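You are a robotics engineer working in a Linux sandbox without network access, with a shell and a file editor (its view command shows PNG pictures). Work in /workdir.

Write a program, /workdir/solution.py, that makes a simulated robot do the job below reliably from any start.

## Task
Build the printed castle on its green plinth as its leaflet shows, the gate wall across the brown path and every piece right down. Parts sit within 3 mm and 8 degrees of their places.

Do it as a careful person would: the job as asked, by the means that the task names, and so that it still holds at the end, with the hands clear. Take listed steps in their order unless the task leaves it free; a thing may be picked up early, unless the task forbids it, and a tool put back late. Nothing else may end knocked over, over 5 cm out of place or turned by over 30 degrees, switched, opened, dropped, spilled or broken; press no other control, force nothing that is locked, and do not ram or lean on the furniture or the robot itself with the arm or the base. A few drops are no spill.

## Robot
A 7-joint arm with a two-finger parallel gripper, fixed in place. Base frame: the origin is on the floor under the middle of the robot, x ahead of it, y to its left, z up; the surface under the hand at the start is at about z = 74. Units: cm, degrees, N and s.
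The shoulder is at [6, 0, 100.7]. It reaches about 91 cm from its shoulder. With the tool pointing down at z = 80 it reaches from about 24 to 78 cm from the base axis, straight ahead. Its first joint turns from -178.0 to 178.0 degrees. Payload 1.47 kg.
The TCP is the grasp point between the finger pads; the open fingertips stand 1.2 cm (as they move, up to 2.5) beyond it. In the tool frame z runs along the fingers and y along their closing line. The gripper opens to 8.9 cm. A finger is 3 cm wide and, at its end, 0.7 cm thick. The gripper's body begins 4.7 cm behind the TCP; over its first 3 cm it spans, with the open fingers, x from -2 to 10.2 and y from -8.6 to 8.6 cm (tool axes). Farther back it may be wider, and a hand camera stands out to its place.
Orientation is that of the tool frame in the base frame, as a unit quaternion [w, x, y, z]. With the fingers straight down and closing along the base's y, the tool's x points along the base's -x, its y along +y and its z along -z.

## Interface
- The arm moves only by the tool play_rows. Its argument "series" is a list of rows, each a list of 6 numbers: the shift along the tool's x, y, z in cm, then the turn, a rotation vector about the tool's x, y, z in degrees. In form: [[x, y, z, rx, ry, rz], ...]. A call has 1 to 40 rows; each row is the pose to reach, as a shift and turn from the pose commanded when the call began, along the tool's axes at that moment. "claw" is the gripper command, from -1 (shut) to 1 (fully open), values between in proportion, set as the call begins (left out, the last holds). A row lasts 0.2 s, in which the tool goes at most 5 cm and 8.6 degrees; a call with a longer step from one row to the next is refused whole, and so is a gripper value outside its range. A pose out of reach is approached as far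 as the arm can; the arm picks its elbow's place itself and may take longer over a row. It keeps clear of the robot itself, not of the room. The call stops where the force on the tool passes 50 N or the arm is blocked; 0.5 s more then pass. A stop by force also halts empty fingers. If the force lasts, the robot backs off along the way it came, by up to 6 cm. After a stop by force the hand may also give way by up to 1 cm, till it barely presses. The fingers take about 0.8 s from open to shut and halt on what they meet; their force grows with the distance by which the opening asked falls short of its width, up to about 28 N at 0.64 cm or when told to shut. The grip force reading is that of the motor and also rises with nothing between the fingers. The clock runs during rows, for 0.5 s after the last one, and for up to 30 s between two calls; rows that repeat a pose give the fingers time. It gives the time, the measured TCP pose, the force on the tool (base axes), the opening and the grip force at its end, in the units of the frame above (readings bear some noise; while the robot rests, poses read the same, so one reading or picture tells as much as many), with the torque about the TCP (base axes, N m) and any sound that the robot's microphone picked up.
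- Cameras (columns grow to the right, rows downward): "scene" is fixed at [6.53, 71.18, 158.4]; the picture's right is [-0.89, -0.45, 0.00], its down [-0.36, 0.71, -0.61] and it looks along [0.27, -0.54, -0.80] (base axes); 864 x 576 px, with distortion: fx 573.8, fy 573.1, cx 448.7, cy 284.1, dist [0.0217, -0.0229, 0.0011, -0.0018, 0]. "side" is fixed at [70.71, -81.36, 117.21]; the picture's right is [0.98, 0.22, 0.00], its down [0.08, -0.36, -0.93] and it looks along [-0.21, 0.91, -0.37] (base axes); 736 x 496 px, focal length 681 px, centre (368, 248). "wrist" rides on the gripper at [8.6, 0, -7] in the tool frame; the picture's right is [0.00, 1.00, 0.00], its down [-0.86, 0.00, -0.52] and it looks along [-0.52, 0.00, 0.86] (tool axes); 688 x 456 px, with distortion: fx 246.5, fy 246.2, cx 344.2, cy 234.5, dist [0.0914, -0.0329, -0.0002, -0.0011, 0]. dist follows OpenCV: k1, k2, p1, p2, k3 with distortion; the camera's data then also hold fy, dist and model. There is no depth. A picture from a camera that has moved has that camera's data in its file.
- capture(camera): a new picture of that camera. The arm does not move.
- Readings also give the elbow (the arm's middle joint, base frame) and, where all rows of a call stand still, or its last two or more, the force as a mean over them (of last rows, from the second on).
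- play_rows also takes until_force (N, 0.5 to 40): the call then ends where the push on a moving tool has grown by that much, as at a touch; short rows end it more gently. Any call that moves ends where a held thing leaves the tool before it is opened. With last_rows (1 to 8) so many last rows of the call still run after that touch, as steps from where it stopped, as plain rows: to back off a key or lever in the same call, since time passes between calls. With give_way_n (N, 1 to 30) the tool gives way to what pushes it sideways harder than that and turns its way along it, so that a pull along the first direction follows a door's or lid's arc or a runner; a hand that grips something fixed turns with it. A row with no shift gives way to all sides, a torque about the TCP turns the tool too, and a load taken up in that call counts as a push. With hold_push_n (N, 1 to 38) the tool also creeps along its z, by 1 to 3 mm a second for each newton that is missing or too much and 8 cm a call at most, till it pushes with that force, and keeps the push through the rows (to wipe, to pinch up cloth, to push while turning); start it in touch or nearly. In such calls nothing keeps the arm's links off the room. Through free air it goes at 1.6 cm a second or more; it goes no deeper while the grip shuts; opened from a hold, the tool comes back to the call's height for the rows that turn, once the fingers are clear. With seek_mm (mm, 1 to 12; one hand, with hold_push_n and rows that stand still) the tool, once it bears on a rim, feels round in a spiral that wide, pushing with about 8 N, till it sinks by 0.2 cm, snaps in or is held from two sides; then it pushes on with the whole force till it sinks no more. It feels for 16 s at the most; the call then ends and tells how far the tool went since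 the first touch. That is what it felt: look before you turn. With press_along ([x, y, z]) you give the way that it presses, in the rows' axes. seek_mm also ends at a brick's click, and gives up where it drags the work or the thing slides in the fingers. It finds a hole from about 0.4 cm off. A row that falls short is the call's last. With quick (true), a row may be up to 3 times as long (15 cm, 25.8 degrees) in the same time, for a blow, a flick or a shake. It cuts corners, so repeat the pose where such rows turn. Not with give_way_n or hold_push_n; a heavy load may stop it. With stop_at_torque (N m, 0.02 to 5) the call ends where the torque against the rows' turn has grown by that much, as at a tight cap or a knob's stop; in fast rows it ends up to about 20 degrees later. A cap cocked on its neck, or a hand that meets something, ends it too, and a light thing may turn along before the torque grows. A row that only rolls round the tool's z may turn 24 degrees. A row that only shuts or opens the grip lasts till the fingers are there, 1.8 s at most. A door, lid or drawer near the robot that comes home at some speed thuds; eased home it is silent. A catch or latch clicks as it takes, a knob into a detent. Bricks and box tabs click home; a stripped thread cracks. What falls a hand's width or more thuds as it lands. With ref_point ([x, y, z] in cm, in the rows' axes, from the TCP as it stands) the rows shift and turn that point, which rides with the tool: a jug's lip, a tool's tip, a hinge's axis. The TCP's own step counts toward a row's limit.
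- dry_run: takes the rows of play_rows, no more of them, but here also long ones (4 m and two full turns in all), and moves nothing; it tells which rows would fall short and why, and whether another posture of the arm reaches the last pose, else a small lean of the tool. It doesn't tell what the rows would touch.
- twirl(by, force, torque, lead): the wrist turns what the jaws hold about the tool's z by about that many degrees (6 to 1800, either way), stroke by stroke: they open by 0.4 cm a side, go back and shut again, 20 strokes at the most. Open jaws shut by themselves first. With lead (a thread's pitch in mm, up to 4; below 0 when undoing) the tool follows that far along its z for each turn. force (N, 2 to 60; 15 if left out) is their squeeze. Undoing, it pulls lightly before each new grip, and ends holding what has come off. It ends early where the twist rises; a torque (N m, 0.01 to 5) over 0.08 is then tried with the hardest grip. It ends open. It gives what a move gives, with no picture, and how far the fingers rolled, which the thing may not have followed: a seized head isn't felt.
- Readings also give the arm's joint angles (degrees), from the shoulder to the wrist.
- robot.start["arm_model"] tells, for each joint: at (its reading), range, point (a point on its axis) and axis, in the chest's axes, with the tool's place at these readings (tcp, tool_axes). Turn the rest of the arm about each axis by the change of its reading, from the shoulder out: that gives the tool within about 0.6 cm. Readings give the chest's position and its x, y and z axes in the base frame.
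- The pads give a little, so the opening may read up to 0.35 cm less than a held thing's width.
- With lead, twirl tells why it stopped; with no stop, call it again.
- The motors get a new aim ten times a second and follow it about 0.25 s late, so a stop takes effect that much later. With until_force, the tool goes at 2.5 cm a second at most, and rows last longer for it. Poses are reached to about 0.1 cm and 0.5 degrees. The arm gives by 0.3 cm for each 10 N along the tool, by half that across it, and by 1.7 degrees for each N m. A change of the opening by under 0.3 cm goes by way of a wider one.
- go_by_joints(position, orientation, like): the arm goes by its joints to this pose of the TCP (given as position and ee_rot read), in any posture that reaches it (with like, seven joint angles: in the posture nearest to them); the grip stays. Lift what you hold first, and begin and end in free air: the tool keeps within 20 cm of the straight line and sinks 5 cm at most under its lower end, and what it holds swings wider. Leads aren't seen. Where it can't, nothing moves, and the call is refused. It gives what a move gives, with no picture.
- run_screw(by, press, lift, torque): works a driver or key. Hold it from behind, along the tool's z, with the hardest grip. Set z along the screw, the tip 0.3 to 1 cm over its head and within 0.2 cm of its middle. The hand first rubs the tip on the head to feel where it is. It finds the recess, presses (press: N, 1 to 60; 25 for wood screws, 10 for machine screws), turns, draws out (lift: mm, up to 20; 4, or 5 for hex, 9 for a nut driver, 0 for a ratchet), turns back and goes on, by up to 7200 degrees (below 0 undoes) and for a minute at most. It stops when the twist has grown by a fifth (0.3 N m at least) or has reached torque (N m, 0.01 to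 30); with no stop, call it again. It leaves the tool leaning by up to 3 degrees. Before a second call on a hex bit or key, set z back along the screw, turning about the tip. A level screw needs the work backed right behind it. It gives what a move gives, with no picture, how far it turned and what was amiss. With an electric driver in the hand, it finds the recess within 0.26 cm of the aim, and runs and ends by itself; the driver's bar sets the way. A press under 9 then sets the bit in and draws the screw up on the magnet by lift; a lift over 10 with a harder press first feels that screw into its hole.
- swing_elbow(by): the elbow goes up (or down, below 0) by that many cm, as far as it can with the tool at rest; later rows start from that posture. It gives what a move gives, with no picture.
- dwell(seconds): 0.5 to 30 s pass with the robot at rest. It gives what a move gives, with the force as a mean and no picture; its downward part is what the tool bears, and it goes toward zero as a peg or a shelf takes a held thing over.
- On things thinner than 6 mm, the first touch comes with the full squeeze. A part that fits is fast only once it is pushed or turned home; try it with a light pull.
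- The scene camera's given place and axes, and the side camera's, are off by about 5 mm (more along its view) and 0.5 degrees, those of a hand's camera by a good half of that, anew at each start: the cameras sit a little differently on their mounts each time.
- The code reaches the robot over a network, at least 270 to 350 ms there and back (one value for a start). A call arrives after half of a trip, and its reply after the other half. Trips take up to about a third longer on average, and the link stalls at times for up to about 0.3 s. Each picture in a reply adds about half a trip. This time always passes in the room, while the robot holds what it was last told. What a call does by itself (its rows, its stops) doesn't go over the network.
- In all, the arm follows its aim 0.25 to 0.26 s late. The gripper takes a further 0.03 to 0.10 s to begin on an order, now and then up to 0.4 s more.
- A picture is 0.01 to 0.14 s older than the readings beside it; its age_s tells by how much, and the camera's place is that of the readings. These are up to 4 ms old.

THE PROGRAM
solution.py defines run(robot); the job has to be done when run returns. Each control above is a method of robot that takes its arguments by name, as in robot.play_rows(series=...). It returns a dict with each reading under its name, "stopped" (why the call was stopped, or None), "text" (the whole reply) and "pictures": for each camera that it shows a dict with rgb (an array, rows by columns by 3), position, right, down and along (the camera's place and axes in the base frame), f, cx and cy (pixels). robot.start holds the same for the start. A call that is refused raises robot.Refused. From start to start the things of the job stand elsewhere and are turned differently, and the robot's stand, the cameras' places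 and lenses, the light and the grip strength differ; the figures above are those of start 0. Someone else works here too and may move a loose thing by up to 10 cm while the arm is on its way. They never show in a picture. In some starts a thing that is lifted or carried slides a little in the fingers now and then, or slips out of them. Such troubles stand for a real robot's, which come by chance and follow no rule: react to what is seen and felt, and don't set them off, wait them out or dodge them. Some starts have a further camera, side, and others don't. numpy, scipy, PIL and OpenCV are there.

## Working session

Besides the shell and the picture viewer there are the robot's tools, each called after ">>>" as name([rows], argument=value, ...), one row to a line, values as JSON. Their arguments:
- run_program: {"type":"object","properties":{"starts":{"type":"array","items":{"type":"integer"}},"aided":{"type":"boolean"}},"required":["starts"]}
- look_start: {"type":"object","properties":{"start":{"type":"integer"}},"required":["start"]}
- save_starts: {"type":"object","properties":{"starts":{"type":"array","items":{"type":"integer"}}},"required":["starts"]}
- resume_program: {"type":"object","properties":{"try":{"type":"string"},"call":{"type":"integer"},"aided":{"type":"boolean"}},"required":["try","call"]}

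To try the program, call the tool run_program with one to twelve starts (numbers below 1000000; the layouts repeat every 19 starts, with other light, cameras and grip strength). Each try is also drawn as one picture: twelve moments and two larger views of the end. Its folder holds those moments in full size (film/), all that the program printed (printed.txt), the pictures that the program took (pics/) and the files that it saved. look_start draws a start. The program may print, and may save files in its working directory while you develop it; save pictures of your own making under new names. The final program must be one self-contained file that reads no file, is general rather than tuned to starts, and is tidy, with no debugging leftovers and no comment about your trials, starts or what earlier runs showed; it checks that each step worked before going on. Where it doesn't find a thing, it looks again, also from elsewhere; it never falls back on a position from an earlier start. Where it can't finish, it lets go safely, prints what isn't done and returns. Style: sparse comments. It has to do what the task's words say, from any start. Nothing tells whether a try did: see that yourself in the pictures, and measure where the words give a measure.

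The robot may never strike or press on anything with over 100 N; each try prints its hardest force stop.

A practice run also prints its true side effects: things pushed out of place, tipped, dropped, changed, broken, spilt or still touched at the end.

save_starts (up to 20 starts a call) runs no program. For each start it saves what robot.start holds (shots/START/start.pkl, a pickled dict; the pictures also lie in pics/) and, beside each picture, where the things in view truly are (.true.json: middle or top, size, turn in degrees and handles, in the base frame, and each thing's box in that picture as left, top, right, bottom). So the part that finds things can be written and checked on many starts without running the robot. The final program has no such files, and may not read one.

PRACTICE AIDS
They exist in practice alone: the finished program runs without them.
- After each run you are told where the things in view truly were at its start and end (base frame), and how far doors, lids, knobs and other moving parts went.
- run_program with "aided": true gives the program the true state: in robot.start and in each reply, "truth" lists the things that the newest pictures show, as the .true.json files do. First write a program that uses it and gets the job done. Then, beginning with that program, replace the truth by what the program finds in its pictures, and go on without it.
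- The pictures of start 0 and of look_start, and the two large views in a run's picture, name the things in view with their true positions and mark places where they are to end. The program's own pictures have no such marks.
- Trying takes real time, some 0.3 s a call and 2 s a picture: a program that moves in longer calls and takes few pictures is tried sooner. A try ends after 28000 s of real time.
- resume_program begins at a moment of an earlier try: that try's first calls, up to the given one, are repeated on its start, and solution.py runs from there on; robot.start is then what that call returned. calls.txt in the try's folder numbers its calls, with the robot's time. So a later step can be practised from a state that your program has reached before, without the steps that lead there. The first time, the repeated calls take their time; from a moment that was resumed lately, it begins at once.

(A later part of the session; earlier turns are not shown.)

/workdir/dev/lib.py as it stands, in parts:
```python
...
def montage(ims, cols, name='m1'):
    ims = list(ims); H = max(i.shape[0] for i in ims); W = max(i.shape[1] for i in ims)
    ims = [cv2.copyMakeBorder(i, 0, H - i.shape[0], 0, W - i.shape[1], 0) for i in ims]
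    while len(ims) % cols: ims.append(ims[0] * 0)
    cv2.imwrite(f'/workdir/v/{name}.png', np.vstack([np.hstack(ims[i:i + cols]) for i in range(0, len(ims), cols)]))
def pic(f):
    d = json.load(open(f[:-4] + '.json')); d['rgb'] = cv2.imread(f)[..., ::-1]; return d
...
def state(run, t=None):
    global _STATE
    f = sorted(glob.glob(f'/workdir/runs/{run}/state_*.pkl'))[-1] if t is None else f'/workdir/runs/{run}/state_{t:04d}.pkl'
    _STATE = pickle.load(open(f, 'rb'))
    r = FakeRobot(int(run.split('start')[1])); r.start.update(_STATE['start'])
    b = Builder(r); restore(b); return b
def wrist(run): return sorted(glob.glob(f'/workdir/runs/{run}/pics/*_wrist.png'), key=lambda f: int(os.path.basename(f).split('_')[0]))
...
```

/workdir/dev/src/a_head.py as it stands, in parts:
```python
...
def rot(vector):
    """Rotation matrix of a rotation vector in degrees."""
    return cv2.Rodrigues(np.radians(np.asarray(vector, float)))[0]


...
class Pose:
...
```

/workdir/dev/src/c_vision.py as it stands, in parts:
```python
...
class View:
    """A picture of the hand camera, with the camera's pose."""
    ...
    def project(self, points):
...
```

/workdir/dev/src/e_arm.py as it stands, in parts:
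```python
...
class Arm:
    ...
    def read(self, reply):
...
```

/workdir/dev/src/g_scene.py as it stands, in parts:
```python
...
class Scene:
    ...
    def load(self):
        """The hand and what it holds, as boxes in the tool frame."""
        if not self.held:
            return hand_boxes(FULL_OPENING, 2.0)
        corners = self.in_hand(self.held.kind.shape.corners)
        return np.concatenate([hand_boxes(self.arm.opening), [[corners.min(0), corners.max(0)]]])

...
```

```bash
cd /workdir; cat dev/src/g_scene.py
```

```text
# ---------------------------------------------------------------- looking

BENCH = np.array([[-15.0, -70.0], [105.0, 95.0]])
SURVEY_Z = 106.0
PARKING_Z = 108.0
CARRY_STEP = 2.2  # cm a row with a part in the hand


class Scene:
    """What is where on the bench, kept up to date by the hand camera."""

    def __init__(self, robot):
        self.robot = robot
        self.arm = Arm(robot)
        self.planner = Planner(self.arm.kin)
        self.mount = Pose()
        self.slots = leaflet_steps()
        self.plinth = None
        self.fixed = []
        self.loose = []
        self.bench = self.spots = np.zeros((0, 3))
        self.held = None
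        self.in_hand = None  # the held part's pose in the tool frame

    @property
    def castle(self):
        return [part for part in (self.plinth, *(slot.part for slot in self.slots)) if part]

    @property
    def things(self):
        return self.castle + self.loose + self.fixed

    def others(self, part):
        return [thing for thing in (*self.things, self.held) if thing and thing is not part]

    def missing(self):
        counts = collections.Counter(slot.kind for slot in self.slots if not slot.part)
        return counts - collections.Counter(part.kind for part in (*self.loose, self.held) if part)

    def look(self):
        picture = self.robot.capture(camera="wrist")["pictures"]["wrist"]
        view = View(picture, self.arm.opening, self.mount)
        self.arm.pose = view.tool
        if self.held:
            self.held.pose = view.tool * self.in_hand
        trace("look", view.tool)
        return view

    def load(self):
        """The hand and what it holds, as boxes in the tool frame."""
        if not self.held:
            return hand_boxes(FULL_OPENING, 2.0)
        corners = self.in_hand(self.held.kind.shape.corners)
        return np.concatenate([hand_boxes(self.arm.opening), [[corners.min(0), corners.max(0)]]])

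    def note_peaks(self):
        groups = [self.castle] * bool(self.plinth) + [[part] for part in self.loose]
        peaks = [np.r_[group[0].middle[:2], max(part.levels[1] for part in group)] for group in groups]
        self.planner.peaks = [peak for peak in peaks if peak[2] > TRAVEL_Z - 2.1]

    def travel(self, goal, opening=None):
        """Goes straight up, over everything, and straight down to the goal."""
        arm, planner, boxes = self.arm, self.planner, self.load()
        self.note_peaks()
        up, over = planner.lifted(arm.pose, boxes), planner.lifted(goal, boxes)
        route = planner.route(up, over, boxes)
        if route is None:
            raise Trouble("there is no free way")
        if up.t[2] > arm.pose.t[2] + 0.5:
            route = [arm.pose.raised(0.5), up, up] + route
        if self.held:
            why = arm.move(*route, over, step=CARRY_STEP)
        elif len(route) > 3:
            why = arm.move(*route[:3], settle=0) or arm.move(*route[3:], over, opening=opening)
        else:
            why = arm.move(*route, over, opening=opening)
        if not why and over.t[2] > goal.t[2] + 0.1:
            why = arm.move(goal, step=2.5)
        if why:
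            raise Trouble(f"the arm stopped on its way ({why})")
        if abs(arm.joints[2]) > 30 and goal.t[2] > TRAVEL_Z:
            arm.read(self.robot.swing_elbow(by=15))
            trace("swing", arm.reply)

    def parking(self, turn=0, radius=42):
        return self.planner.from_polar(self.arm.kin.azimuth(self.arm.pose.t) + turn, radius, PARKING_Z, 0, 0)

    def straighten(self):
        """From high over the bench, takes up the posture with the elbow up."""
        if not any(self.arm.jump(self.parking(turn, radius)) for turn in (0, 20, -20) for radius in (42, 50)):
            raise Trouble("the arm can't take up its working posture")

    def views_from(self, poses):
        views = []
        for pose in poses:
            if pose is not None:
                try:
                    self.travel(pose, FULL_OPENING)
                    views.append(self.look())
                except Trouble as trouble:
                    trace("skipped", trouble)
        return views

    def sweep(self, first, last, offset=0.0):
        """Pictures of the bench between two azimuths, near and far."""
        at = self.planner.from_polar
        return self.views_from(
            [at(azimuth + offset, 39, SURVEY_Z, 0, 10) for azimuth in np.arange(first, last + 1, 25)]
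            + [at(azimuth + offset, 60, SURVEY_Z, 0, 31) for azimuth in np.arange(last - 5, first, -17.5)])

    def look_round(self, point, turns=(-110, 0, 110), distance=25, top=False):
        self.note_peaks()
        turns = sorted(turns, reverse=bool(self.planner.polar(self.arm.pose)[3] > 0))
        poses = [self.planner.lookout(point, turn, distance) for turn in turns]
        poses[len(turns) // 2:0] = [self.planner.lookout(point, 0, distance, 30)] * top
        return self.views_from(poses)

    def note(self, part, views):
        """Takes a part that has been found into the stock."""
        if part.kind is WALL:
            part.door = door_warmth(part, nearest_views(part, views, 12), self.things)
        if part.kind is TURRET and part.pose.tilt < 5:
            face_windows(part, nearest_views(part, views, 8))
        if part.kind is FLAG and part.pose.tilt < 5:
            face_pennant(part, nearest_views(part, views, 8))
        trace("found", part.kind.name, part.pose, part.door)
        for slot in self.slots:
            if slot.kind is part.kind and not slot.part and fits(part, self.plinth.pose * slot.pose):
                slot.part = part
                return
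        self.loose.append(part)

    def take_stock(self, views):
        for part in find(self.missing(), views, BENCH, self.things):
            self.note(part, views)

    def survey(self):
        self.plinth, self.loose, self.fixed, self.slots = None, [], [], leaflet_steps()
        self.arm.move(self.arm.pose.at_height(max(self.arm.pose.t[2], PARKING_Z)))
        self.straighten()
        views = self.sweep(-50, 100)
        self.plinth = find_plinth(views, BENCH)
        if not self.plinth:
            views += self.sweep(-100, 150, 10)
            self.plinth = find_plinth(views, BENCH)
        if not self.plinth:
            raise Trouble("the plinth isn't to be seen")
        self.mount, _ = calibrate(self.plinth, views, [])
        self.fixed = [part for part in [find_leaflet(views, BENCH, [self.plinth])] if part]
        self.planner.tall = skins(self.fixed)
        self.take_stock(views)
        views += self.look_round(self.plinth.pose.t)
        self.mount, edges = calibrate(self.plinth, views[-3:] + nearest_views(self.plinth, views[:-3], 8), self.things)
        trace("mount", self.mount.t, rotvec(self.mount.R), edges, self.plinth.pose)
        turn = path_side(self.plinth, nearest_views(self.plinth, views, 8), self.things)
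        if edges < 0.55 or turn is None:
            raise Trouble("the plinth and its path can't be made out")
        self.plinth.pose = self.plinth.pose * Pose(rot_z(turn))
        for view in views:
            view.camera = view.reading * self.mount
        self.take_stock(views)
        self.bench, self.spots, self.planner.clutter = ground(views, BENCH, self.things)

    def confirm(self, part, views, span=0.5):
        """Measures a loose part anew; False if it isn't there."""
        probe = Part(part.kind, part.pose)
        edges = locate(probe, views, self.others(part), span)
        trace("confirm", part.kind.name, edges, probe.pose.t - part.pose.t, wrap(probe.pose.yaw - part.pose.yaw))
        if edges < (0.5 if part.standing else 0.42):
            return False
        round_one = part.kind is TURRET and part.standing
        part.pose = Pose(part.pose.R, probe.pose.t) if round_one else probe.pose
        return True

    def stays(self, part, views):
        """Whether the views show a part at its pose; None if they hardly show that place."""
        probe = Part(part.kind, part.pose)
        _, edges, points = fit([probe], views, self.others(part), (0.3, 0.3, 0.3, 2, 2, 4),
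                               Pose(part.pose.R, part.middle), (3,) + FINE)
        trace("stays", part.kind.name, edges, points, probe.pose.t - part.pose.t, rotvec(probe.pose.R @ part.pose.R.T))
        return None if points < 50 else bool(edges > 0.42 and fits(probe, part.pose))

    def measure_castle(self, views, support=None):
        """Follows small shifts of the castle; False if it isn't where it was."""
        castle, start = self.castle, self.plinth.pose
        others = [thing for thing in self.others(None) if thing not in castle]
        motion, edges, _ = fit(castle, views, others, (0.5, 0.5, 0, 0, 0, 3), start, emphasis={support: 4})
        _, plinth_edges, points = fit([self.plinth], views, castle + others, (0,) * 6, reaches=(2.5,))
        trace("castle", self.plinth.pose, edges, plinth_edges, points)
        if max(edges, plinth_edges) < 0.42:
            self.shift_castle(motion.inv())
            return False
        return True

    def shift_castle(self, motion):
        for part in self.castle:
            part.pose = motion * part.pose

    def follow_castle(self, views):
        """Measures the castle, and looks for it nearby if it has been moved."""
        if self.measure_castle(views):
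            return
        old = self.plinth.pose
        found = find_plinth(views, old.t[:2] + np.array([[-25], [25]]), 0.35)
        if found:
            turn = path_side(found, views, [])
            yaw = old.yaw + wrap(found.pose.yaw - old.yaw, 90) if turn is None else found.pose.yaw + turn
            self.shift_castle(flat(*found.pose.t, yaw) * old.inv())
        if not self.measure_castle(views):
            raise Trouble("the plinth isn't where it was")

    def review(self, views):
        """Forgets the parts that the views show to be gone from their places."""
        def close(part):
            return [view for view in nearest_views(part, views, 6)
                    if np.linalg.norm(view.camera.t - part.middle) < 42]

        if len(close(self.plinth)) > 1:
            self.follow_castle(close(self.plinth))
            carried = []
            for slot in reversed(self.slots):
                if slot.part:
                    loaded = any(np.allclose(slot.pose.t[:2], top.pose.t[:2]) for top in carried)
                    if loaded or self.stays(slot.part, close(slot.part)) is not False:
                        carried.append(slot)
                    else:
                        trace("NOTE gone", slot.name, slot.part.pose)
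                        slot.part = None
            slot = next((slot for slot in self.slots if not slot.part), None)
            if slot and self.missing()[slot.kind]:
                part = Part(slot.kind, self.plinth.pose * slot.pose)
                if self.stays(part, close(part)):  # it has dropped onto its seat
                    self.note(part, views)
        self.loose = [part for part in self.loose
                      if len(close(part)) < 2 or self.stays(part, close(part)) is not False]
        for part in self.loose:
            if part.kind is TURRET and part.standing and len(close(part)) > 2:
                face_windows(part, close(part))

    def recover(self, kind, views, area):
        """Finds a missing part, however it lies, by the colours of a kind; False if there is none."""
        for point in itertools.islice(likely_places(kind, views, area, self.things, self.bench), 5):
            kinds = [other for other in self.missing() if other.resembles(kind)]
            edges, part = identify(kinds, point, views, self.things)
            if 0.3 < edges < 0.62:
                views += self.look_round(part.middle, (-70, 70), 20, top=True)
                edges, part = identify(kinds, point, views, self.things)
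            if edges > 0.5:
                settle(part)
                self.note(part, views)
                return True
        return False

    def search(self, views, area):
        for kind in self.missing():
            while self.missing()[kind] and self.recover(kind, views, area):
                pass

    def look_over(self, point):
        """Checks all things round a point, and looks further and further for those that are gone."""
        views = self.look_round(point, top=True)
        self.review(views)
        self.search(views, point[:2] + np.array([[-22], [22]]))
        if self.missing():
            views += self.look_round(self.plinth.pose.t, (-150, -55, 55, 150), top=True)
            self.review(views)
            points = np.array([point[:2], self.plinth.pose.t[:2]])
            self.search(views, np.array([points.min(0) - 24, points.max(0) + 24]))
        for first, last in ((-50, 100), (-100, 150)):
            if self.missing():
                views += self.sweep(first, last, 8)
                self.take_stock(views)
                self.search(views, BENCH)

    def sight_held(self, view, start):
        """The held part's pose in the tool frame, searched for round start; None if it isn't seen.

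        One view hardly tells a turn between the pads from a shift, so a turn must fit much better.
        """
        start = view.tool * start
        pads = view.tool * Pose(rot([90, 0, 0]), UP * (finger_reach(self.arm.opening) - 1.2))
        slid, turned_too = Part(self.held.kind, start), Part(self.held.kind, start)
        freedom = (0.005, 0.005, 0.5, 0, 0, 0 if slid.kind is TURRET else 0.3)
        edges = best_fit(slid, [start], [view], self.castle, freedom)
        further = Part(slid.kind, start)
        starts = [start.raised(dz) for dz in (-1.2, -0.8, -0.4, 0.4, 0.8)]
        scan(turned_too, [view], self.castle, 1.2, 16, pads)
        free = (0.5, 0.5, 0.1, 1, 0 if slid.kind is TURRET else 3, 5)
        results = [(edges, slid),
                   (best_fit(further, starts, [view], self.castle, freedom) - 0.03, further),
                   (best_fit(turned_too, [start, turned_too.pose], [view], self.castle, free, pads) - 0.12, turned_too)]
        edges, best = max(results, key=lambda result: result[0])
        trace("held", best.kind.name, [r[0] for r in results], best.pose.t - start.t, rotvec(best.pose.R @ start.R.T), "SLID" * int(np.linalg.norm(best.pose.t - start.t) > 0.2 or best is turned_too))
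        return view.tool.inv() * best.pose if edges > 0.42 else None

    def measure_held(self, view):
        """Follows the held part if it has slid in the fingers; False if it can't be made out."""
        seen = self.sight_held(view, self.in_hand)
        if seen:
            self.in_hand = seen
            self.held.pose = view.tool * seen
        return seen is not None
```

```bash
cd /workdir; cat dev/src/h_build.py dev/trace.py dev/drop.py dev/sum.sh dev/tr.sh; cat /tmp/t28.py /tmp/t26.py
```

```text
# ---------------------------------------------------------------- building

# Where a part that doesn't go down is tried next, in the plinth's frame.
NUDGES = [(0, 0), (0, 0), (0.2, 0), (-0.1, 0.17), (-0.1, -0.17), (-0.28, 0), (0.14, 0.24), (0.14, -0.24)]


class Builder(Scene):
    def __init__(self, robot):
        super().__init__(robot)
        self.doubts = []  # points round which things may not be as they were

    def points_near(self, point, apart=None, things=None):
        points = skins(thing for thing in things or self.things if thing is not apart)
        return points[np.linalg.norm(points - point, axis=1) < 36]

    def seating(self, slot, held, points):
        """The cheapest of a part's equal poses in its slot, as (cost, pose in the plinth's frame)."""
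        places = [slot.pose * Pose(rot_z(angle)) for angle in np.arange(0, 360, slot.kind.period)]
        return min(((self.planner.place_cost(self.plinth.pose * place * held, slot.kind.width, points), place)
                    for place in places), key=lambda option: option[0])

    def direct_grasp(self, slot, parts, apart=None):
        """The best part and grasp with which to fill a slot at one go, or None."""
        near = {part: self.points_near(part.middle, apart or part) for part in parts}
        at_seat = {part: self.points_near(self.plinth.pose(slot.pose.t), apart or part) for part in parts}
        items = [(grasp.cost + np.linalg.norm(part.middle - self.plinth.middle) / 8, (part, grasp))
                 for part in parts for grasp in building_grasps(slot.kind)]
        return next(cheapest(items, lambda part, grasp: self.planner.pick_cost(part, grasp, near[part]),
                             lambda part, grasp: self.seating(slot, grasp.held, at_seat[part])[0]), None)

    def choices(self, slot):
        parts = sorted((part for part in self.loose if part.kind is slot.kind), key=lambda part: part.door)
        if slot.kind is WALL and any(other.gate and not other.part for other in self.slots):
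            return parts[-1:] if slot.gate else parts[:-1]
        return parts

    def pick(self, part, grasp):
        arm, name = self.arm, part.kind.name
        tool, way = part.pose * grasp.tool, grasp.way_in(part)
        clear = way * (part.levels[1] + 2.5 - lowest(tool, hand_boxes(grasp.opening, grasp.width)))
        self.planner.failures.append(tool)
        self.travel(tool.shifted(clear), grasp.opening)
        self.doubts.append(part.middle)
        if not self.confirm(part, [self.look()]):
            self.loose.remove(part)
            raise Trouble(f"the {name} wasn't where it had been")
        tool = part.pose * grasp.tool
        if np.linalg.norm((tool.t + clear - arm.pose.t)[:2]) > 0.3:
            arm.move(tool.shifted(clear))
        if arm.move(tool, until_force=5):
            arm.move(arm.pose.shifted(clear))
            raise Trouble(f"the fingers didn't get round the {name}")
        self.confirm(part, [self.look()])
        trace("miss", (part.pose * grasp.tool).local(arm.pose.t))
        before = arm.pose.inv() * part.pose
        arm.grip(0.0)
        if not -0.6 < arm.opening - grasp.width < 0.4 + grasp.width * np.radians(grasp.skew):
            arm.grip(grasp.opening)
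            arm.move(arm.pose.shifted(clear))
            raise Trouble(f"the fingers didn't get hold of the {name}")
        self.planner.failures.pop()
        self.loose.remove(part)
        self.held, arm.holding = part, arm.opening
        self.in_hand = grasp.held.inv().shifted((before.t - grasp.tool.inv().t) * [1, 0, 1])
        view = self.look()
        if grasp.skew:
            scan(part, [view], [], 0.3, grasp.skew)
        frame = Pose(rot_z(tool_angles(view.tool.R)[0]), part.middle)
        spin = 0 if part.kind is TURRET else 3
        motion, edges, _ = fit([part], [view], self.things, (0.2, 0.05, 0.02, 0.3, 0.3, spin), frame, (3, 3) + FINE)
        trace("gripped", edges, (view.tool.inv() * part.pose).t - self.in_hand.t, rotvec(motion.R))
        if edges > 0.5:
            self.in_hand = view.tool.inv() * part.pose
        self.doubts.pop()

    def release(self):
        self.held, self.arm.holding = None, 0.0
        self.arm.grip(min(self.arm.opening + RELEASE, FULL_OPENING))

    def lower(self, goal):
        """Lowers the held part, pushing harder if it halts early; True if it went right down."""
        for force in (4, 8, 12):
            self.arm.move(goal.raised(-0.1 - 0.03 * force), until_force=force)
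            trace("push", force, self.arm.pose.t - goal.t, self.arm.force)
            if self.arm.pose.t[2] < goal.t[2] + 0.15:
                break
        return self.arm.pose.t[2] < goal.t[2] + 0.35

    def seat(self, slot):
        arm, part, kind = self.arm, self.held, slot.kind
        _, place = self.seating(slot, self.in_hand.inv(), self.points_near(self.plinth.pose(slot.pose.t)))
        support = max((other for other in self.castle
                       if np.linalg.norm((other.pose.t - self.plinth.pose(place.t))[:2]) < 1),
                      key=lambda other: other.levels[1], default=None)

        def goal():
            return self.plinth.pose * place * self.in_hand.inv()

        def lined_up(views):
            if not (self.measure_held(views[-1]) and self.measure_castle(views, support)):
                raise Trouble(f"the {slot.name} can't be lined up with its seat")
            error = (self.plinth.pose * place).inv() * part.pose
            trace("error", error.t, rotvec(error.R))
            return np.hypot(*error.t[:2]) < 0.08 and angle_of(error.R) < 1.0

        self.note_peaks()
        self.travel(self.planner.lifted(goal().raised(kind.depth + 2.5), self.load()))
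        self.doubts.append(self.plinth.pose.t)
        above = self.look()
        lined_up([above])
        for nudge in NUDGES:
            for _ in range(4):
                arm.move(goal().raised(kind.depth + 0.4), step=CARRY_STEP)
                if lined_up([above, self.look()]):
                    break
            shift = self.plinth.pose.R[:, :2] @ nudge
            if any(nudge):
                arm.move(arm.pose.shifted(shift))
            if self.lower(goal().shifted(shift)):
                break
            trace("NOTE stuck", slot.name, nudge)
            arm.move(arm.pose.at_height(goal().t[2] + kind.depth + 0.4), step=1.0)
        else:
            raise Trouble(f"the {slot.name} doesn't go down")
        part.pose, slot.part = self.plinth.pose * place, part
        self.release()
        arm.move(arm.pose.raised(0.5), arm.pose.raised(kind.depth + 4))
        if self.stays(part, [self.look()]):
            self.doubts.pop()
        else:
            trace("NOTE doubt", slot.name)

    def set_downs(self, part, move):
        """Places (as turns about the vertical and shifts) with room for a move, best first."""
        planner = self.planner
        points = skins(thing for thing in self.things if thing is not part)
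        room = cKDTree(points[:, :2]).query(self.spots[:, :2])[0] - part.kind.shape.radius
        radius = np.linalg.norm((self.spots - planner.kin.shoulder)[:, :2], axis=1)
        costs = abs(radius - 50) / 6 - np.minimum(room, 7) + np.linalg.norm(self.spots - part.pose.t, axis=1) / 30
        costs[room < 1] = np.inf
        items = []
        while len(items) < 200 and costs.min() < np.inf:
            spot = self.spots[costs.argmin()]
            items += [(costs.min(), (flat(*spot, yaw),)) for yaw in range(0, 360, 20)]
            costs[np.linalg.norm(self.spots - spot, axis=1) < 5] = np.inf
        tool = move.released * move.grasp.held
        return cheapest(items, lambda place: planner.place_cost(place * tool, move.grasp.width, points))

    def put_down(self, pose, settled):
        arm, part = self.arm, self.held
        self.travel((pose * self.in_hand.inv()).raised(2))
        self.measure_held(self.look())
        arm.move((pose * self.in_hand.inv()).raised(0.6))
        if not arm.move((pose * self.in_hand.inv()).raised(-1.2), until_force=2.5):
            self.spots = self.spots[np.linalg.norm((self.spots - pose.t)[:, :2], axis=1) > 8]
            raise Trouble(f"the {part.kind.name} didn't come down on the bench")
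        part.pose = settled
        self.loose.append(part)
        self.doubts.append(part.middle)
        self.release()

    def options(self, parts, things=None, apart=None):
        """Moves for which the hand can grip one of the parts, best first."""
        near = {part: self.points_near(part.middle, apart or part, things) for part in parts}
        pick_cost = functools.cache(lambda part, grasp: self.planner.pick_cost(part, grasp, near[part]))
        return cheapest([(move.cost, (part, move)) for part in parts for move in moves_for(part)],
                        lambda part, move: pick_cost(part, move.grasp))

    def leads_on(self, part, move, place):
        """Whether the next step could be taken with a part after a move."""
        then = Part(part.kind, place * move.settled)
        if move.left == 0:
            slot = next(slot for slot in self.slots if slot.kind is part.kind and not slot.part)
            return self.direct_grasp(slot, [then], part)
        return any(later.left < move.left
                   for _, _, later in itertools.islice(self.options([then], apart=part), 1))

    def shift(self, parts):
        """Sets one of the parts down where, and how, it is better to work with; False if it can't."""
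        tried, fallback = collections.Counter(), None
        for _, part, move in itertools.islice(self.options(parts), 3000):
            sort = part, move.left, round(tool_angles((move.released * move.grasp.held).R)[1] / 15)
            tried[sort] += 1
            if tried[sort] <= 2:
                for _, place in itertools.islice(self.set_downs(part, move), 12):
                    if self.leads_on(part, move, place):
                        return self.carry_out(part, move, place)
                    fallback = fallback or (part, move, place)
            if len(tried) > 8:
                break
        return bool(fallback) and self.carry_out(*fallback)

    def carry_out(self, part, move, place):
        trace("NOTE move", part.kind.name, part.pose, move.left, move.cost, tool_angles((part.pose * move.grasp.tool).R), tool_angles((place * move.released * move.grasp.held).R), place * move.released)
        standing = part.standing
        self.pick(part, move.grasp)
        self.put_down(place * move.released, place * move.settled)
        if standing:
            self.doubts.pop()
        return True

    def set_aside(self):
        """Puts the held part on a free spot of the bench."""
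        part = Part(self.held.kind, self.arm.pose * self.in_hand)
        part.pose = Pose(swing(part.pose.R[:, 2], UP) @ part.pose.R if part.pose.tilt < 35 else part.pose.R)
        rest = part.pose.shifted(-np.r_[part.middle[:2], part.levels[0]])
        grasp = Grasp(self.in_hand.inv(), self.in_hand.inv(), self.arm.opening, self.arm.opening, 0)
        for _, place in self.set_downs(self.held, Move(grasp, 0, 0, rest, rest)):
            return self.put_down(place * rest, place * rest)
        raise Trouble("there is no room on the bench")

    def hemmed_in(self):
        """A loose part that the growing castle would put out of reach, or None."""
        for part in self.loose:
            if np.linalg.norm(part.middle - self.plinth.middle) < 32:
                index = max(n for n, slot in enumerate(self.slots) if slot.kind is part.kind)
                coming = [Part(slot.kind, self.plinth.pose * slot.pose) for slot in self.slots[:index]]
                now, later = (next(self.options([part], [self.plinth, *self.fixed, *more]), [np.inf])[0]
                              for more in (self.castle, coming))
                if later > max(now + 2, 4.5):
                    return part
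        return None

    def free(self, parts):
        """Moves one of the parts or, failing that, a neighbour that is in the way."""
        if self.shift(parts):
            return
        for other in sorted(self.loose, key=lambda other: np.linalg.norm(other.middle - parts[0].middle))[:4]:
            rest = [thing for thing in self.things if thing is not other]
            if other not in parts and any(self.options(parts, rest)) and self.shift([other]):
                return
        raise Trouble(f"the {parts[0].kind.name} can't be gripped")

    def fill(self, slot):
        if slot is self.slots[0] and (part := self.hemmed_in()) and self.shift([part]):
            return
        plan = self.direct_grasp(slot, self.choices(slot))
        if not plan:
            return self.free(self.choices(slot))
        cost, part, grasp = plan
        trace("STEP", slot.name, cost, part.pose, tool_angles(grasp.held.R), grasp.opening)
        self.pick(part, grasp)
        self.seat(slot)

    def step(self):
        """Does what comes next; True once the castle stands and has been looked over."""
        slot = next((slot for slot in self.slots if not slot.part), None)
        if not len(self.bench):
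            self.survey()
        elif self.held:
            self.set_aside()
        elif abs(self.arm.joints[2]) > 60:
            self.travel(self.parking())
            self.straighten()
        elif self.doubts or self.missing():
            point = self.doubts[-1] if self.doubts else self.plinth.pose.t
            self.doubts = [other for other in self.doubts if np.linalg.norm((other - point)[:2]) > 12]
            self.look_over(np.r_[point[:2], TABLE_Z + 2])
            if self.missing():
                raise Trouble(f"the {next(iter(self.missing())).name} isn't to be seen")
        elif fallen := [part for part in self.loose if not part.standing]:
            self.free(fallen)
        elif slot:
            self.fill(slot)
        else:
            self.look_over(self.plinth.pose.t)
            return all(slot.part for slot in self.slots)
        return False

    def build(self):
        most, idle = 0, 0
        while idle < 30:
            dump(self)
            try:
                if self.step():
                    return
            except Slip:
                trace("TROUBLE slip", self.held.kind.name, self.arm.pose * self.in_hand)
                print(f"The {self.held.kind.name} has slipped out of the fingers.")
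                self.doubts.append(self.arm.pose.t)
                self.held = None
            except Trouble as trouble:
                trace("TROUBLE", trouble)
                print(f"Setback: {trouble}.")
                idle += 3
            placed = len(self.castle)
            most, idle = max(most, placed), 0 if placed > most else idle + 1

    def withdraw(self):
        """Sets down what the hand holds and takes the hand away."""
        if self.held:
            with contextlib.suppress(Trouble):
                self.set_aside()
        if self.held:
            with contextlib.suppress(Trouble):
                self.arm.move(self.arm.pose.at_height(TABLE_Z + 2), until_force=2.5)
            self.release()
        try:
            self.travel(self.parking())
        except Trouble:
            self.arm.move(self.arm.pose.at_height(PARKING_Z))


def run(robot):
    builder = Builder(robot)
    restore(builder)
    try:
        builder.build()
    finally:
        builder.withdraw()
    left = [slot.name for slot in builder.slots if not slot.part]
    print("Not in place: " + ", ".join(left) + "." if left else "The castle stands.")
import pickle as _pickle, time as _time
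_T0 = _time.time()
def _fmt(a):
    if isinstance(a, dict) and "ee_rot" in a:
        extra = [l for l in a["text"].split("\n") if not l.startswith(("time", "position", "ee_rot", "contact_force", "torque", "opening", "gripper_force", "joint", "elbow", "chest"))]
        return "t=%.1f F=%s op=%.2f g=%.0f q=%s stop=%s %s" % (a["time"], a["contact_force"], a["opening"], a["gripper_force"], np.round(a["joint angles"]).astype(int).tolist(), a["stopped"], extra or "")
    if isinstance(a, Pose):
        return "<%.2f %.2f %.2f yaw %.1f tilt %.1f>" % (*a.t, a.yaw, a.tilt)
    if isinstance(a, np.ndarray):
        return str(np.round(a.astype(float), 2).tolist())
    if isinstance(a, (float, np.floating)):
        return "%.2f" % a
    if isinstance(a, (list, tuple)):
        return "[" + " ".join(_fmt(x) for x in a) + "]"
    return str(a)
_LOG = []
def trace(*args):
    if args[0] == "pickle":
        _pickle.dump(args[2], open(args[1] + ".pkl", "wb"))
        return
    with open("trace.txt", "a") as f:
        print("%4.0f" % (_time.time() - _T0), *[_fmt(a) for a in args], file=f)



_STATE = None
_KN = {k.name: k for k in (PLINTH, TOWER, WALL, KEEP, BATTLEMENT, TURRET, STOREY, ROOF, FLAG, LEAFLET)}
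def _enc(p):
    return p and (p.kind.name, p.pose.R.tolist(), p.pose.t.tolist(), float(p.door))
def _dec(e):
    return e and Part(_KN[e[0]], Pose(np.array(e[1]), e[2]), e[3])
def dump(b):
    state = dict(time=b.arm.reply["time"], mount=(b.mount.R.tolist(), b.mount.t.tolist()), plinth=_enc(b.plinth), fixed=[_enc(p) for p in b.fixed],
                 loose=[_enc(p) for p in b.loose], slots=[_enc(s.part) for s in b.slots], spots=b.spots.round(1).tolist(), bench=b.bench[::9].round(1).tolist(),
                 doubts=[np.array(d).tolist() for d in b.doubts], clutter=b.planner.clutter.round(1).tolist(), start={k: b.robot.start[k] for k in ("arm_model", "chest axes", "chest position")})
    _pickle.dump(state, open("state_%04d.pkl" % state["time"], "wb"))
    trace("dump", "%04d" % state["time"])
def restore(b):
    s = _STATE
    if s:
        b.mount = Pose(np.array(s["mount"][0]), s["mount"][1]); b.plinth = _dec(s["plinth"]); b.fixed = [_dec(e) for e in s["fixed"]]
        b.loose = [_dec(e) for e in s["loose"]]; b.spots = np.array(s["spots"]); b.planner.clutter = np.array(s["clutter"]).reshape(-1, 3)
        for slot, e in zip(b.slots, s["slots"]): slot.part = _dec(e)
        b.bench = np.array(s.get('bench', []))
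        b.doubts = [np.array(d) for d in s.get('doubts', [])]
        b.planner.tall = skins(b.fixed)


_P = 0.4
_move = Arm.move
def _dropping(self, *goals, step=4.5, **options):
    if not hasattr(self, "rng"):
        self.rng = np.random.default_rng(int(abs(sum(self.robot.start["joint angles"])) * 1000) + _SEED); self.calm = 0
    if self.holding and step == CARRY_STEP and len(goals) > 3:
        self.calm -= 1
        if self.calm < 0 and self.rng.random() < _P:
            self.calm = 2
            poses = [self.pose]
            for goal in goals:
                poses += self.line(poses[-1], goal, step)
            k = self.rng.integers(min(8, len(poses) - 1), len(poses))
            self.play(poses[1:k + 1])
            if self.rng.random() < 0.6:
                turn = rot(along(self.rng.uniform(0, 360), self.rng.uniform(5, 25)))
                _move(self, Pose(turn @ self.pose.R, self.pose.t + UP))
            self.holding = 0.0
            self.play([self.pose] * 5, min(self.opening + 3, 8.87))
            trace("NOTE dev drop", k, len(poses))
            raise Slip("dev")
    return _move(self, *goals, step=step, **options)
Arm.move = _dropping
_SEED = 0
#!/bin/bash
# usage: sum.sh run [starts...] -> notable events per start
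r=$1; shift
for d in $(if [ $# -gt 0 ]; then for s in "$@"; do echo /workdir/runs/${r}_start$s; done; else ls -d /workdir/runs/${r}_start*; fi); do echo "== $(basename $d)"; awk '/ dump /{t=$3} / dump /{if(n++)on=1} on&&/TROUBLE|SLID|NOTE| found /&&!/dev drop/{$1=t; print}' $d/trace.txt | sed 's/\(\.[0-9]\)[0-9]/\1/g; s/TROUBLE /!/; s/NOTE //' | cut -c1-${W:-140} | awk '{k=$0; sub(/^ *[0-9]+ /,"",k); if(k!=p) print; p=k}'; done
#!/bin/bash
# usage: tr.sh run_start [from-pattern]
grep -v "candidate\| found " /workdir/runs/$1/trace.txt | sed 's/the commanded pose is now the measured one//; s/stop=None//' | awk -v p="${2:-mount}" '$0~p{f=1} f' | cut -c1-${W:-220}
exec(open('/workdir/dev/lib.py').read())
import re
# replay the in-hand measurement of each seating of a run
loud(); _tr=trace
out=[]
def trace(*a):
    if a[0]=='held': out.append(a)
for run in sys.argv[1:]:
    L=open(f'/workdir/runs/{run}/trace.txt').read().split('\n'); fs=wrist(run); n=0; op=8.87; kind=None
    for i,l in enumerate(L):
        w=l.split()
        if len(w)<2: continue
        m=re.search(r' op=([\d.]+)',l)
        if m: op=float(m.group(1))
        if w[1]=='dump': t=int(w[2]); kind=None
        if w[1]=='look': n+=1
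        if w[1]=='STEP': kind=KN[w[3] if w[2]=='gate' else w[2]]; b=state(run,t); m=re.search(r'<([-\d.]+) ([-\d.]+)',l); part=min((p for p in b.loose if p.kind is kind),key=lambda p:np.hypot(*(p.pose.t[:2]-[float(m.group(1)),float(m.group(2))]))); first=True; row=[]
        if not kind or not 'held' in globals().get('x','held'): continue
        if w[1]=='confirm':
            v=View(pic(fs[n]),op,b.mount); b.confirm(part,[v]); pre=v
        if w[1]=='gripped':
            v=View(pic(fs[n]),op,b.mount); b.loose.remove(part); b.held=part; b.arm.opening=op
            ih=pre.tool.inv()*part.pose; ih.t[1]=0; part.pose=v.tool*ih
            fit([part],[v],b.things,(0.2,0.05,0.02,0.3,0.3,0 if kind is TURRET else 3),Pose(rot_z(tool_angles(v.tool.R)[0]),part.middle),(3,3)+FINE)
            b.in_hand=v.tool.inv()*part.pose; k=0
        if w[1]=='held':
            if first: first=False; continue
            k+=1
            if k>2: continue
            v=View(pic(fs[n]),op,b.mount); b.measure_held(v); a=out[-1]
            if k==1: print(run[4:],t,end=' ')
            print(a[1] if k==1 else '',np.round(a[2],2),'dz %.2f'%a[3][2], (a[3],a[4]) if np.argmax(a[2])==2 else '', end='\n' if k==2 else ' |')
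exec(open('/workdir/dev/lib.py').read())
run='013_start14'; T=times(run); b=state(run,T[1])
part=[p for p in b.loose if p.kind is FLAG][0]
coming = [Part(slot.kind, b.plinth.pose * slot.pose) for slot in b.slots[:19]]
for more in (b.castle,coming):
    o=next(b.options([part],[b.plinth,*b.fixed,*more]),None)
    print(o and (o[0],tool_angles((part.pose*o[2].grasp.tool).R), o[2].cost))
print(b.hemmed_in().kind.name if b.hemmed_in() else None, b.plinth.pose.local(part.pose.t))
b=state(run); part=b.loose[0]; print(part.pose.t, part.pose.yaw, [o[0] for o in itertools.islice(b.options([part]),3)])
run='013_start18'; T=times(run); b=state(run,T[1]); print(T[:6], b.fixed[0].pose.local([87.5,21.1,74]))
vs=[View(pic(f),8.87,b.mount) for f in wrist(run)[1:1+looks(run,T[1])]]
k=Part(KEEP,flat(87.5,21.1,74,25.6))
vs=nearest_views(k,vs,8)
print([(round(np.linalg.norm(v.camera.t-k.middle)), round(float(fit([Part(KEEP,k.pose)],[v],b.things,(0,)*6,reaches=(2.5,))[1]),2)) for v in vs])
montage([crop(v,overlay(v,[k,*b.fixed],2),k.middle,60,2) for v in vs]+[crop(v,cv2.resize(classes(v),None,fx=2,fy=2),k.middle,60,2) for v in vs],len(vs))
```

```bash
cd /workdir; ls start0/pics runs | head -80; cat dev/lib.py; ls runs/013_start104 | head -20; cat runs/013_start104/printed.txt | tail -30
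```

```text
runs:
002_start0
003_start0
004_start0
005_start0
006_start1
006_start13
006_start14
006_start16
006_start3
006_start4
006_start8
006_start9
007_start0
007_start1
007_start2
007_start3
007_start4
007_start5
007_start6
007_start7
007_start8
007_start9
008_start0
008_start1
008_start5
009_start0
009_start2
009_start3
009_start4
009_start5
009_start6
009_start7
009_start8
010_start3
011_start0
011_start10
011_start12
011_start3
011_start4
011_start5
011_start7
011_start8
012_start0
012_start1
012_start10
012_start11
012_start2
012_start5
012_start8
012_start9
013_start101
013_start102
013_start103
013_start104
013_start13
013_start14
013_start15
013_start16
013_start17
013_start18
013_start28
013_start30

start0/pics:
000_scene.json
000_scene.png
000_side.json
000_side.png
000_wrist.json
000_wrist.png
import glob, pickle, json, time, sys, os
for _f in sorted(glob.glob('/workdir/dev/src/[a-y]_*.py')): exec(compile(open(_f).read(), _f, 'exec'))
def trace(*a): pass
np.set_printoptions(suppress=True, linewidth=200, precision=2)
TK = {'castle plinth': PLINTH, 'round tower': TOWER, 'tower battlement': BATTLEMENT, 'pointed turret': TURRET, 'plain wall': WALL}
def truth(start):
    out = {}
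    for f in glob.glob(f'/workdir/shots/{start % 19}/pics/*.true.json'):
        for t in json.load(open(f))['things']:
            if t['name'] in TK: out[tuple(t['centre'])] = Part(TK[t['name']], flat(*t['centre'][:2], 74, t['yaw']))
    return list(out.values())
def overlay(v, parts, sc=2):
    im = cv2.resize(np.clip(v.rgb[..., ::-1], 0, 255).astype(np.uint8), None, fx=sc, fy=sc, interpolation=cv2.INTER_CUBIC)
    for p in parts:
        if p.kind.name == 'hand':
            m = cv2.resize(v.cover([p]).astype(np.uint8), None, fx=sc, fy=sc, interpolation=0)
            cv2.drawContours(im, cv2.findContours(m, cv2.RETR_LIST, 1)[0], -1, (0, 255, 255), 1)
            continue
        W, _ = edge_points(p, v, [v.hand] + [q for q in parts if q is not p and q.kind.name != 'hand'])
        for q in v.project(W): cv2.circle(im, tuple(np.round(((q + .5) * sc - .5) * 16).astype(int).tolist()), 10, (255, 0, 255), -1, cv2.LINE_AA, 4)
    return im
KN = {k.name: k for k in (PLINTH, TOWER, WALL, KEEP, BATTLEMENT, TURRET, STOREY, ROOF, FLAG, LEAFLET)}
def load6(s):
    R, t, P = pickle.load(open('/workdir/dev/cal.pkl', 'rb'))[s]
    L = pickle.load(open(f'/workdir/runs/006_start{s}/log.pkl', 'rb'))
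    return [View(l['pic'], 8.87, Pose(R, t)) for l in L], [Part(KN[n], Pose(R, t)) for n, R, t in P]
PAL = dict(timber=(200, 0, 200), wood=(40, 60, 80), grey=(140, 140, 140), white=(255, 255, 255), cream=(255, 200, 255), blue=(255, 60, 0), red=(0, 0, 255), yellow=(0, 255, 255), green=(0, 170, 0), brown=(0, 120, 255))
def classes(v): return sum(m[..., None] / 255 * np.array(PAL[k]) for k, m in v.colours.items()).astype(np.uint8)
def montage(ims, cols, name='m1'):
    ims = list(ims); H = max(i.shape[0] for i in ims); W = max(i.shape[1] for i in ims)
    ims = [cv2.copyMakeBorder(i, 0, H - i.shape[0], 0, W - i.shape[1], 0) for i in ims]
    while len(ims) % cols: ims.append(ims[0] * 0)
    cv2.imwrite(f'/workdir/v/{name}.png', np.vstack([np.hstack(ims[i:i + cols]) for i in range(0, len(ims), cols)]))
def pic(f):
    d = json.load(open(f[:-4] + '.json')); d['rgb'] = cv2.imread(f)[..., ::-1]; return d
def load7(s, mount=None):
    return [View(pic(f), 8.87, mount or Pose()) for f in sorted(glob.glob(f'/workdir/runs/007_start{s}/pics/*_wrist.png'))[1:]]
AREA = np.array([[-15., -70], [105, 95]])
COUNTS = {TOWER: 4, WALL: 4, KEEP: 1, BATTLEMENT: 4, TURRET: 4, STOREY: 1, ROOF: 1, FLAG: 1}
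def found7(s):
    R, t, P = pickle.load(open(f'/workdir/dev/found{s}.pkl', 'rb'))
    return load7(s, Pose(R, t)), [Part(KN[n], Pose(R_, t_)) for n, R_, t_ in P]
def crop(v, im, point, r=50, sc=1):
    u, w = (v.project(np.reshape(point, (1, 3)))[0] * sc).astype(int); r = int(r * sc)
    return cv2.copyMakeBorder(im, r, r, r, r, 0)[w:w + 2 * r, u:u + 2 * r]

_t = open('/workdir/dev/trace.py').read(); exec(_t[_t.index('_STATE = None'):]); _pickle = pickle
class FakeRobot:
    def __init__(self, s): self.start = pickle.load(open(f'/workdir/shots/{s % 19}/start.pkl', 'rb'))
def state(run, t=None):
    global _STATE
    f = sorted(glob.glob(f'/workdir/runs/{run}/state_*.pkl'))[-1] if t is None else f'/workdir/runs/{run}/state_{t:04d}.pkl'
    _STATE = pickle.load(open(f, 'rb'))
    r = FakeRobot(int(run.split('start')[1])); r.start.update(_STATE['start'])
    b = Builder(r); restore(b); return b
def wrist(run): return sorted(glob.glob(f'/workdir/runs/{run}/pics/*_wrist.png'), key=lambda f: int(os.path.basename(f).split('_')[0]))
def loud():
    global trace
    _t = open('/workdir/dev/trace.py').read(); ns = dict(globals()); exec(_t[:_t.index('_LOG')], ns)
    def trace(*a): print('   ', *[ns['_fmt'](x) for x in a])
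def show(views, parts, point, r=60, sc=2, name='m1', cols=None):
    montage([crop(v, overlay(v, parts, sc), point, r, sc) for v in views if v.sees(point) or v.inside(v.project(np.reshape(point,(1,3))))[0]], cols or min(len(views), 5), name)

def looks(run, t):
    """Number of pictures taken before the dump at time t (None: the end)."""
    n = 0
    for l in open(f'/workdir/runs/{run}/trace.txt'):
        n += ' look ' in l
        if t is not None and f'dump {t:04d}' in l: break
    return n
def times(run): return [int(f[-8:-4]) for f in sorted(glob.glob(f'/workdir/runs/{run}/state_*.pkl'))]
def step_views(run, t, b):
    T = times(run) + [None]
    return [View(pic(f), 8.87, b.mount) for f in wrist(run)[1 + looks(run, t):1 + looks(run, T[T.index(t) + 1])]]
def with_bench(run, b):
    if not len(b.bench):
        t = times(run)[0]; b0 = state(run, t)
        b.bench = ground([View(pic(f), 8.87, b.mount) for f in wrist(run)[1:looks(run, t) + 1]], BENCH, b0.things)[0]
    return b
calls.txt
film
film.png
pics
printed.txt
solution.py
state_0000.pkl
state_0114.pkl
state_0163.pkl
state_0202.pkl
state_0240.pkl
state_0277.pkl
state_0315.pkl
state_0368.pkl
state_0387.pkl
state_0409.pkl
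state_0454.pkl
state_0482.pkl
state_0523.pkl
state_0546.pkl
The wall has slipped out of the fingers.
Setback: the roof doesn't go down.
The castle stands.
```

View /workdir/start0/pics/000_scene.png

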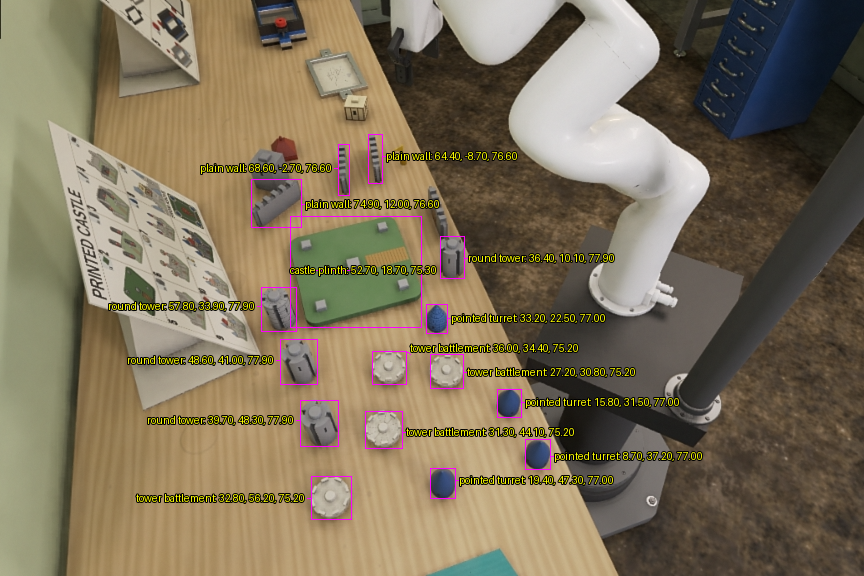

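```bash
cd /workdir; ls v pics; ls runs/002_start0/pics runs/003_start0/pics | head -60; cat > /tmp/l1.py <<'E'
exec(open('/workdir/dev/lib.py').read())
best=[]
for run in sorted(os.path.basename(d) for d in glob.glob('/workdir/runs/01[23]_*')):
    try: b=state(run)
    except Exception as e: continue
    if not b.fixed: continue
    L=b.fixed[0]
    for f in wrist(run):
        d=json.load(open(f[:-4]+'.json'))
        v=np.array(d['position']); al=np.array(d['along'])
        n=L.pose.R@rot([60,0,0])[:,2]
        to=L.middle-v; dist=np.linalg.norm(to)
        best.append(((to@al/dist)*(-(to@n)/dist)/dist,f,run))
best.sort(reverse=True)
for x in best[:8]: print(x)
E
python3 /tmp/l1.py
```

```text
pics:

v:
a.jpg
a.png
b.jpg
m0.jpg
m1.png
m18.jpg
m2.png
m9.jpg
runs/002_start0/pics:
000_scene.json
000_scene.png
000_side.json
000_side.png
000_wrist.json
000_wrist.png
005_wrist.json
005_wrist.png
010_wrist.json
010_wrist.png
015_wrist.json
015_wrist.png
020_wrist.json
020_wrist.png
024_wrist.json
024_wrist.png
029_wrist.json
029_wrist.png
034_wrist.json
034_wrist.png
039_wrist.json
039_wrist.png

runs/003_start0/pics:
000_scene.json
000_scene.png
000_side.json
000_side.png
000_wrist.json
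000_wrist.png
(np.float64(0.05332715891472824), '/workdir/runs/012_start8/pics/114_wrist.png', '012_start8')
(np.float64(0.04243362167600177), '/workdir/runs/012_start0/pics/119_wrist.png', '012_start0')
(np.float64(0.03605494060713748), '/workdir/runs/012_start10/pics/229_wrist.png', '012_start10')
(np.float64(0.031076271449985055), '/workdir/runs/012_start2/pics/104_wrist.png', '012_start2')
(np.float64(0.03105699993553482), '/workdir/runs/013_start16/pics/103_wrist.png', '013_start16')
(np.float64(0.03066650946170037), '/workdir/runs/013_start104/pics/082_wrist.png', '013_start104')
(np.float64(0.029154447373846197), '/workdir/runs/012_start8/pics/263_wrist.png', '012_start8')
(np.float64(0.02902641030439281), '/workdir/runs/012_start9/pics/084_wrist.png', '012_start9')
```

```bash
cd /workdir; cat > /tmp/l2.py <<'E'
exec(open('/workdir/dev/lib.py').read())
ims=[]
for run,f in (('012_start8','114'),('012_start0','119')):
    b=state(run); L=b.fixed[0]
    v=View(pic(f'/workdir/runs/{run}/pics/{f}_wrist.png'),8.87,b.mount)
    xs,ys=np.meshgrid(np.linspace(-21,21,1120),np.linspace(30,0,800))
    P=(L.pose*Pose(rot([60,0,0]),[0,0,0.6]))(np.c_[xs.ravel(),ys.ravel(),0*xs.ravel()])
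    uv=np.float32(v.project(P)).reshape(800,1120,2)
    ims.append(cv2.remap(np.uint8(v.rgb[...,::-1]),uv,None,cv2.INTER_CUBIC))
montage(ims,1)
E
python3 /tmp/l2.py
```

```text
(no output)
```

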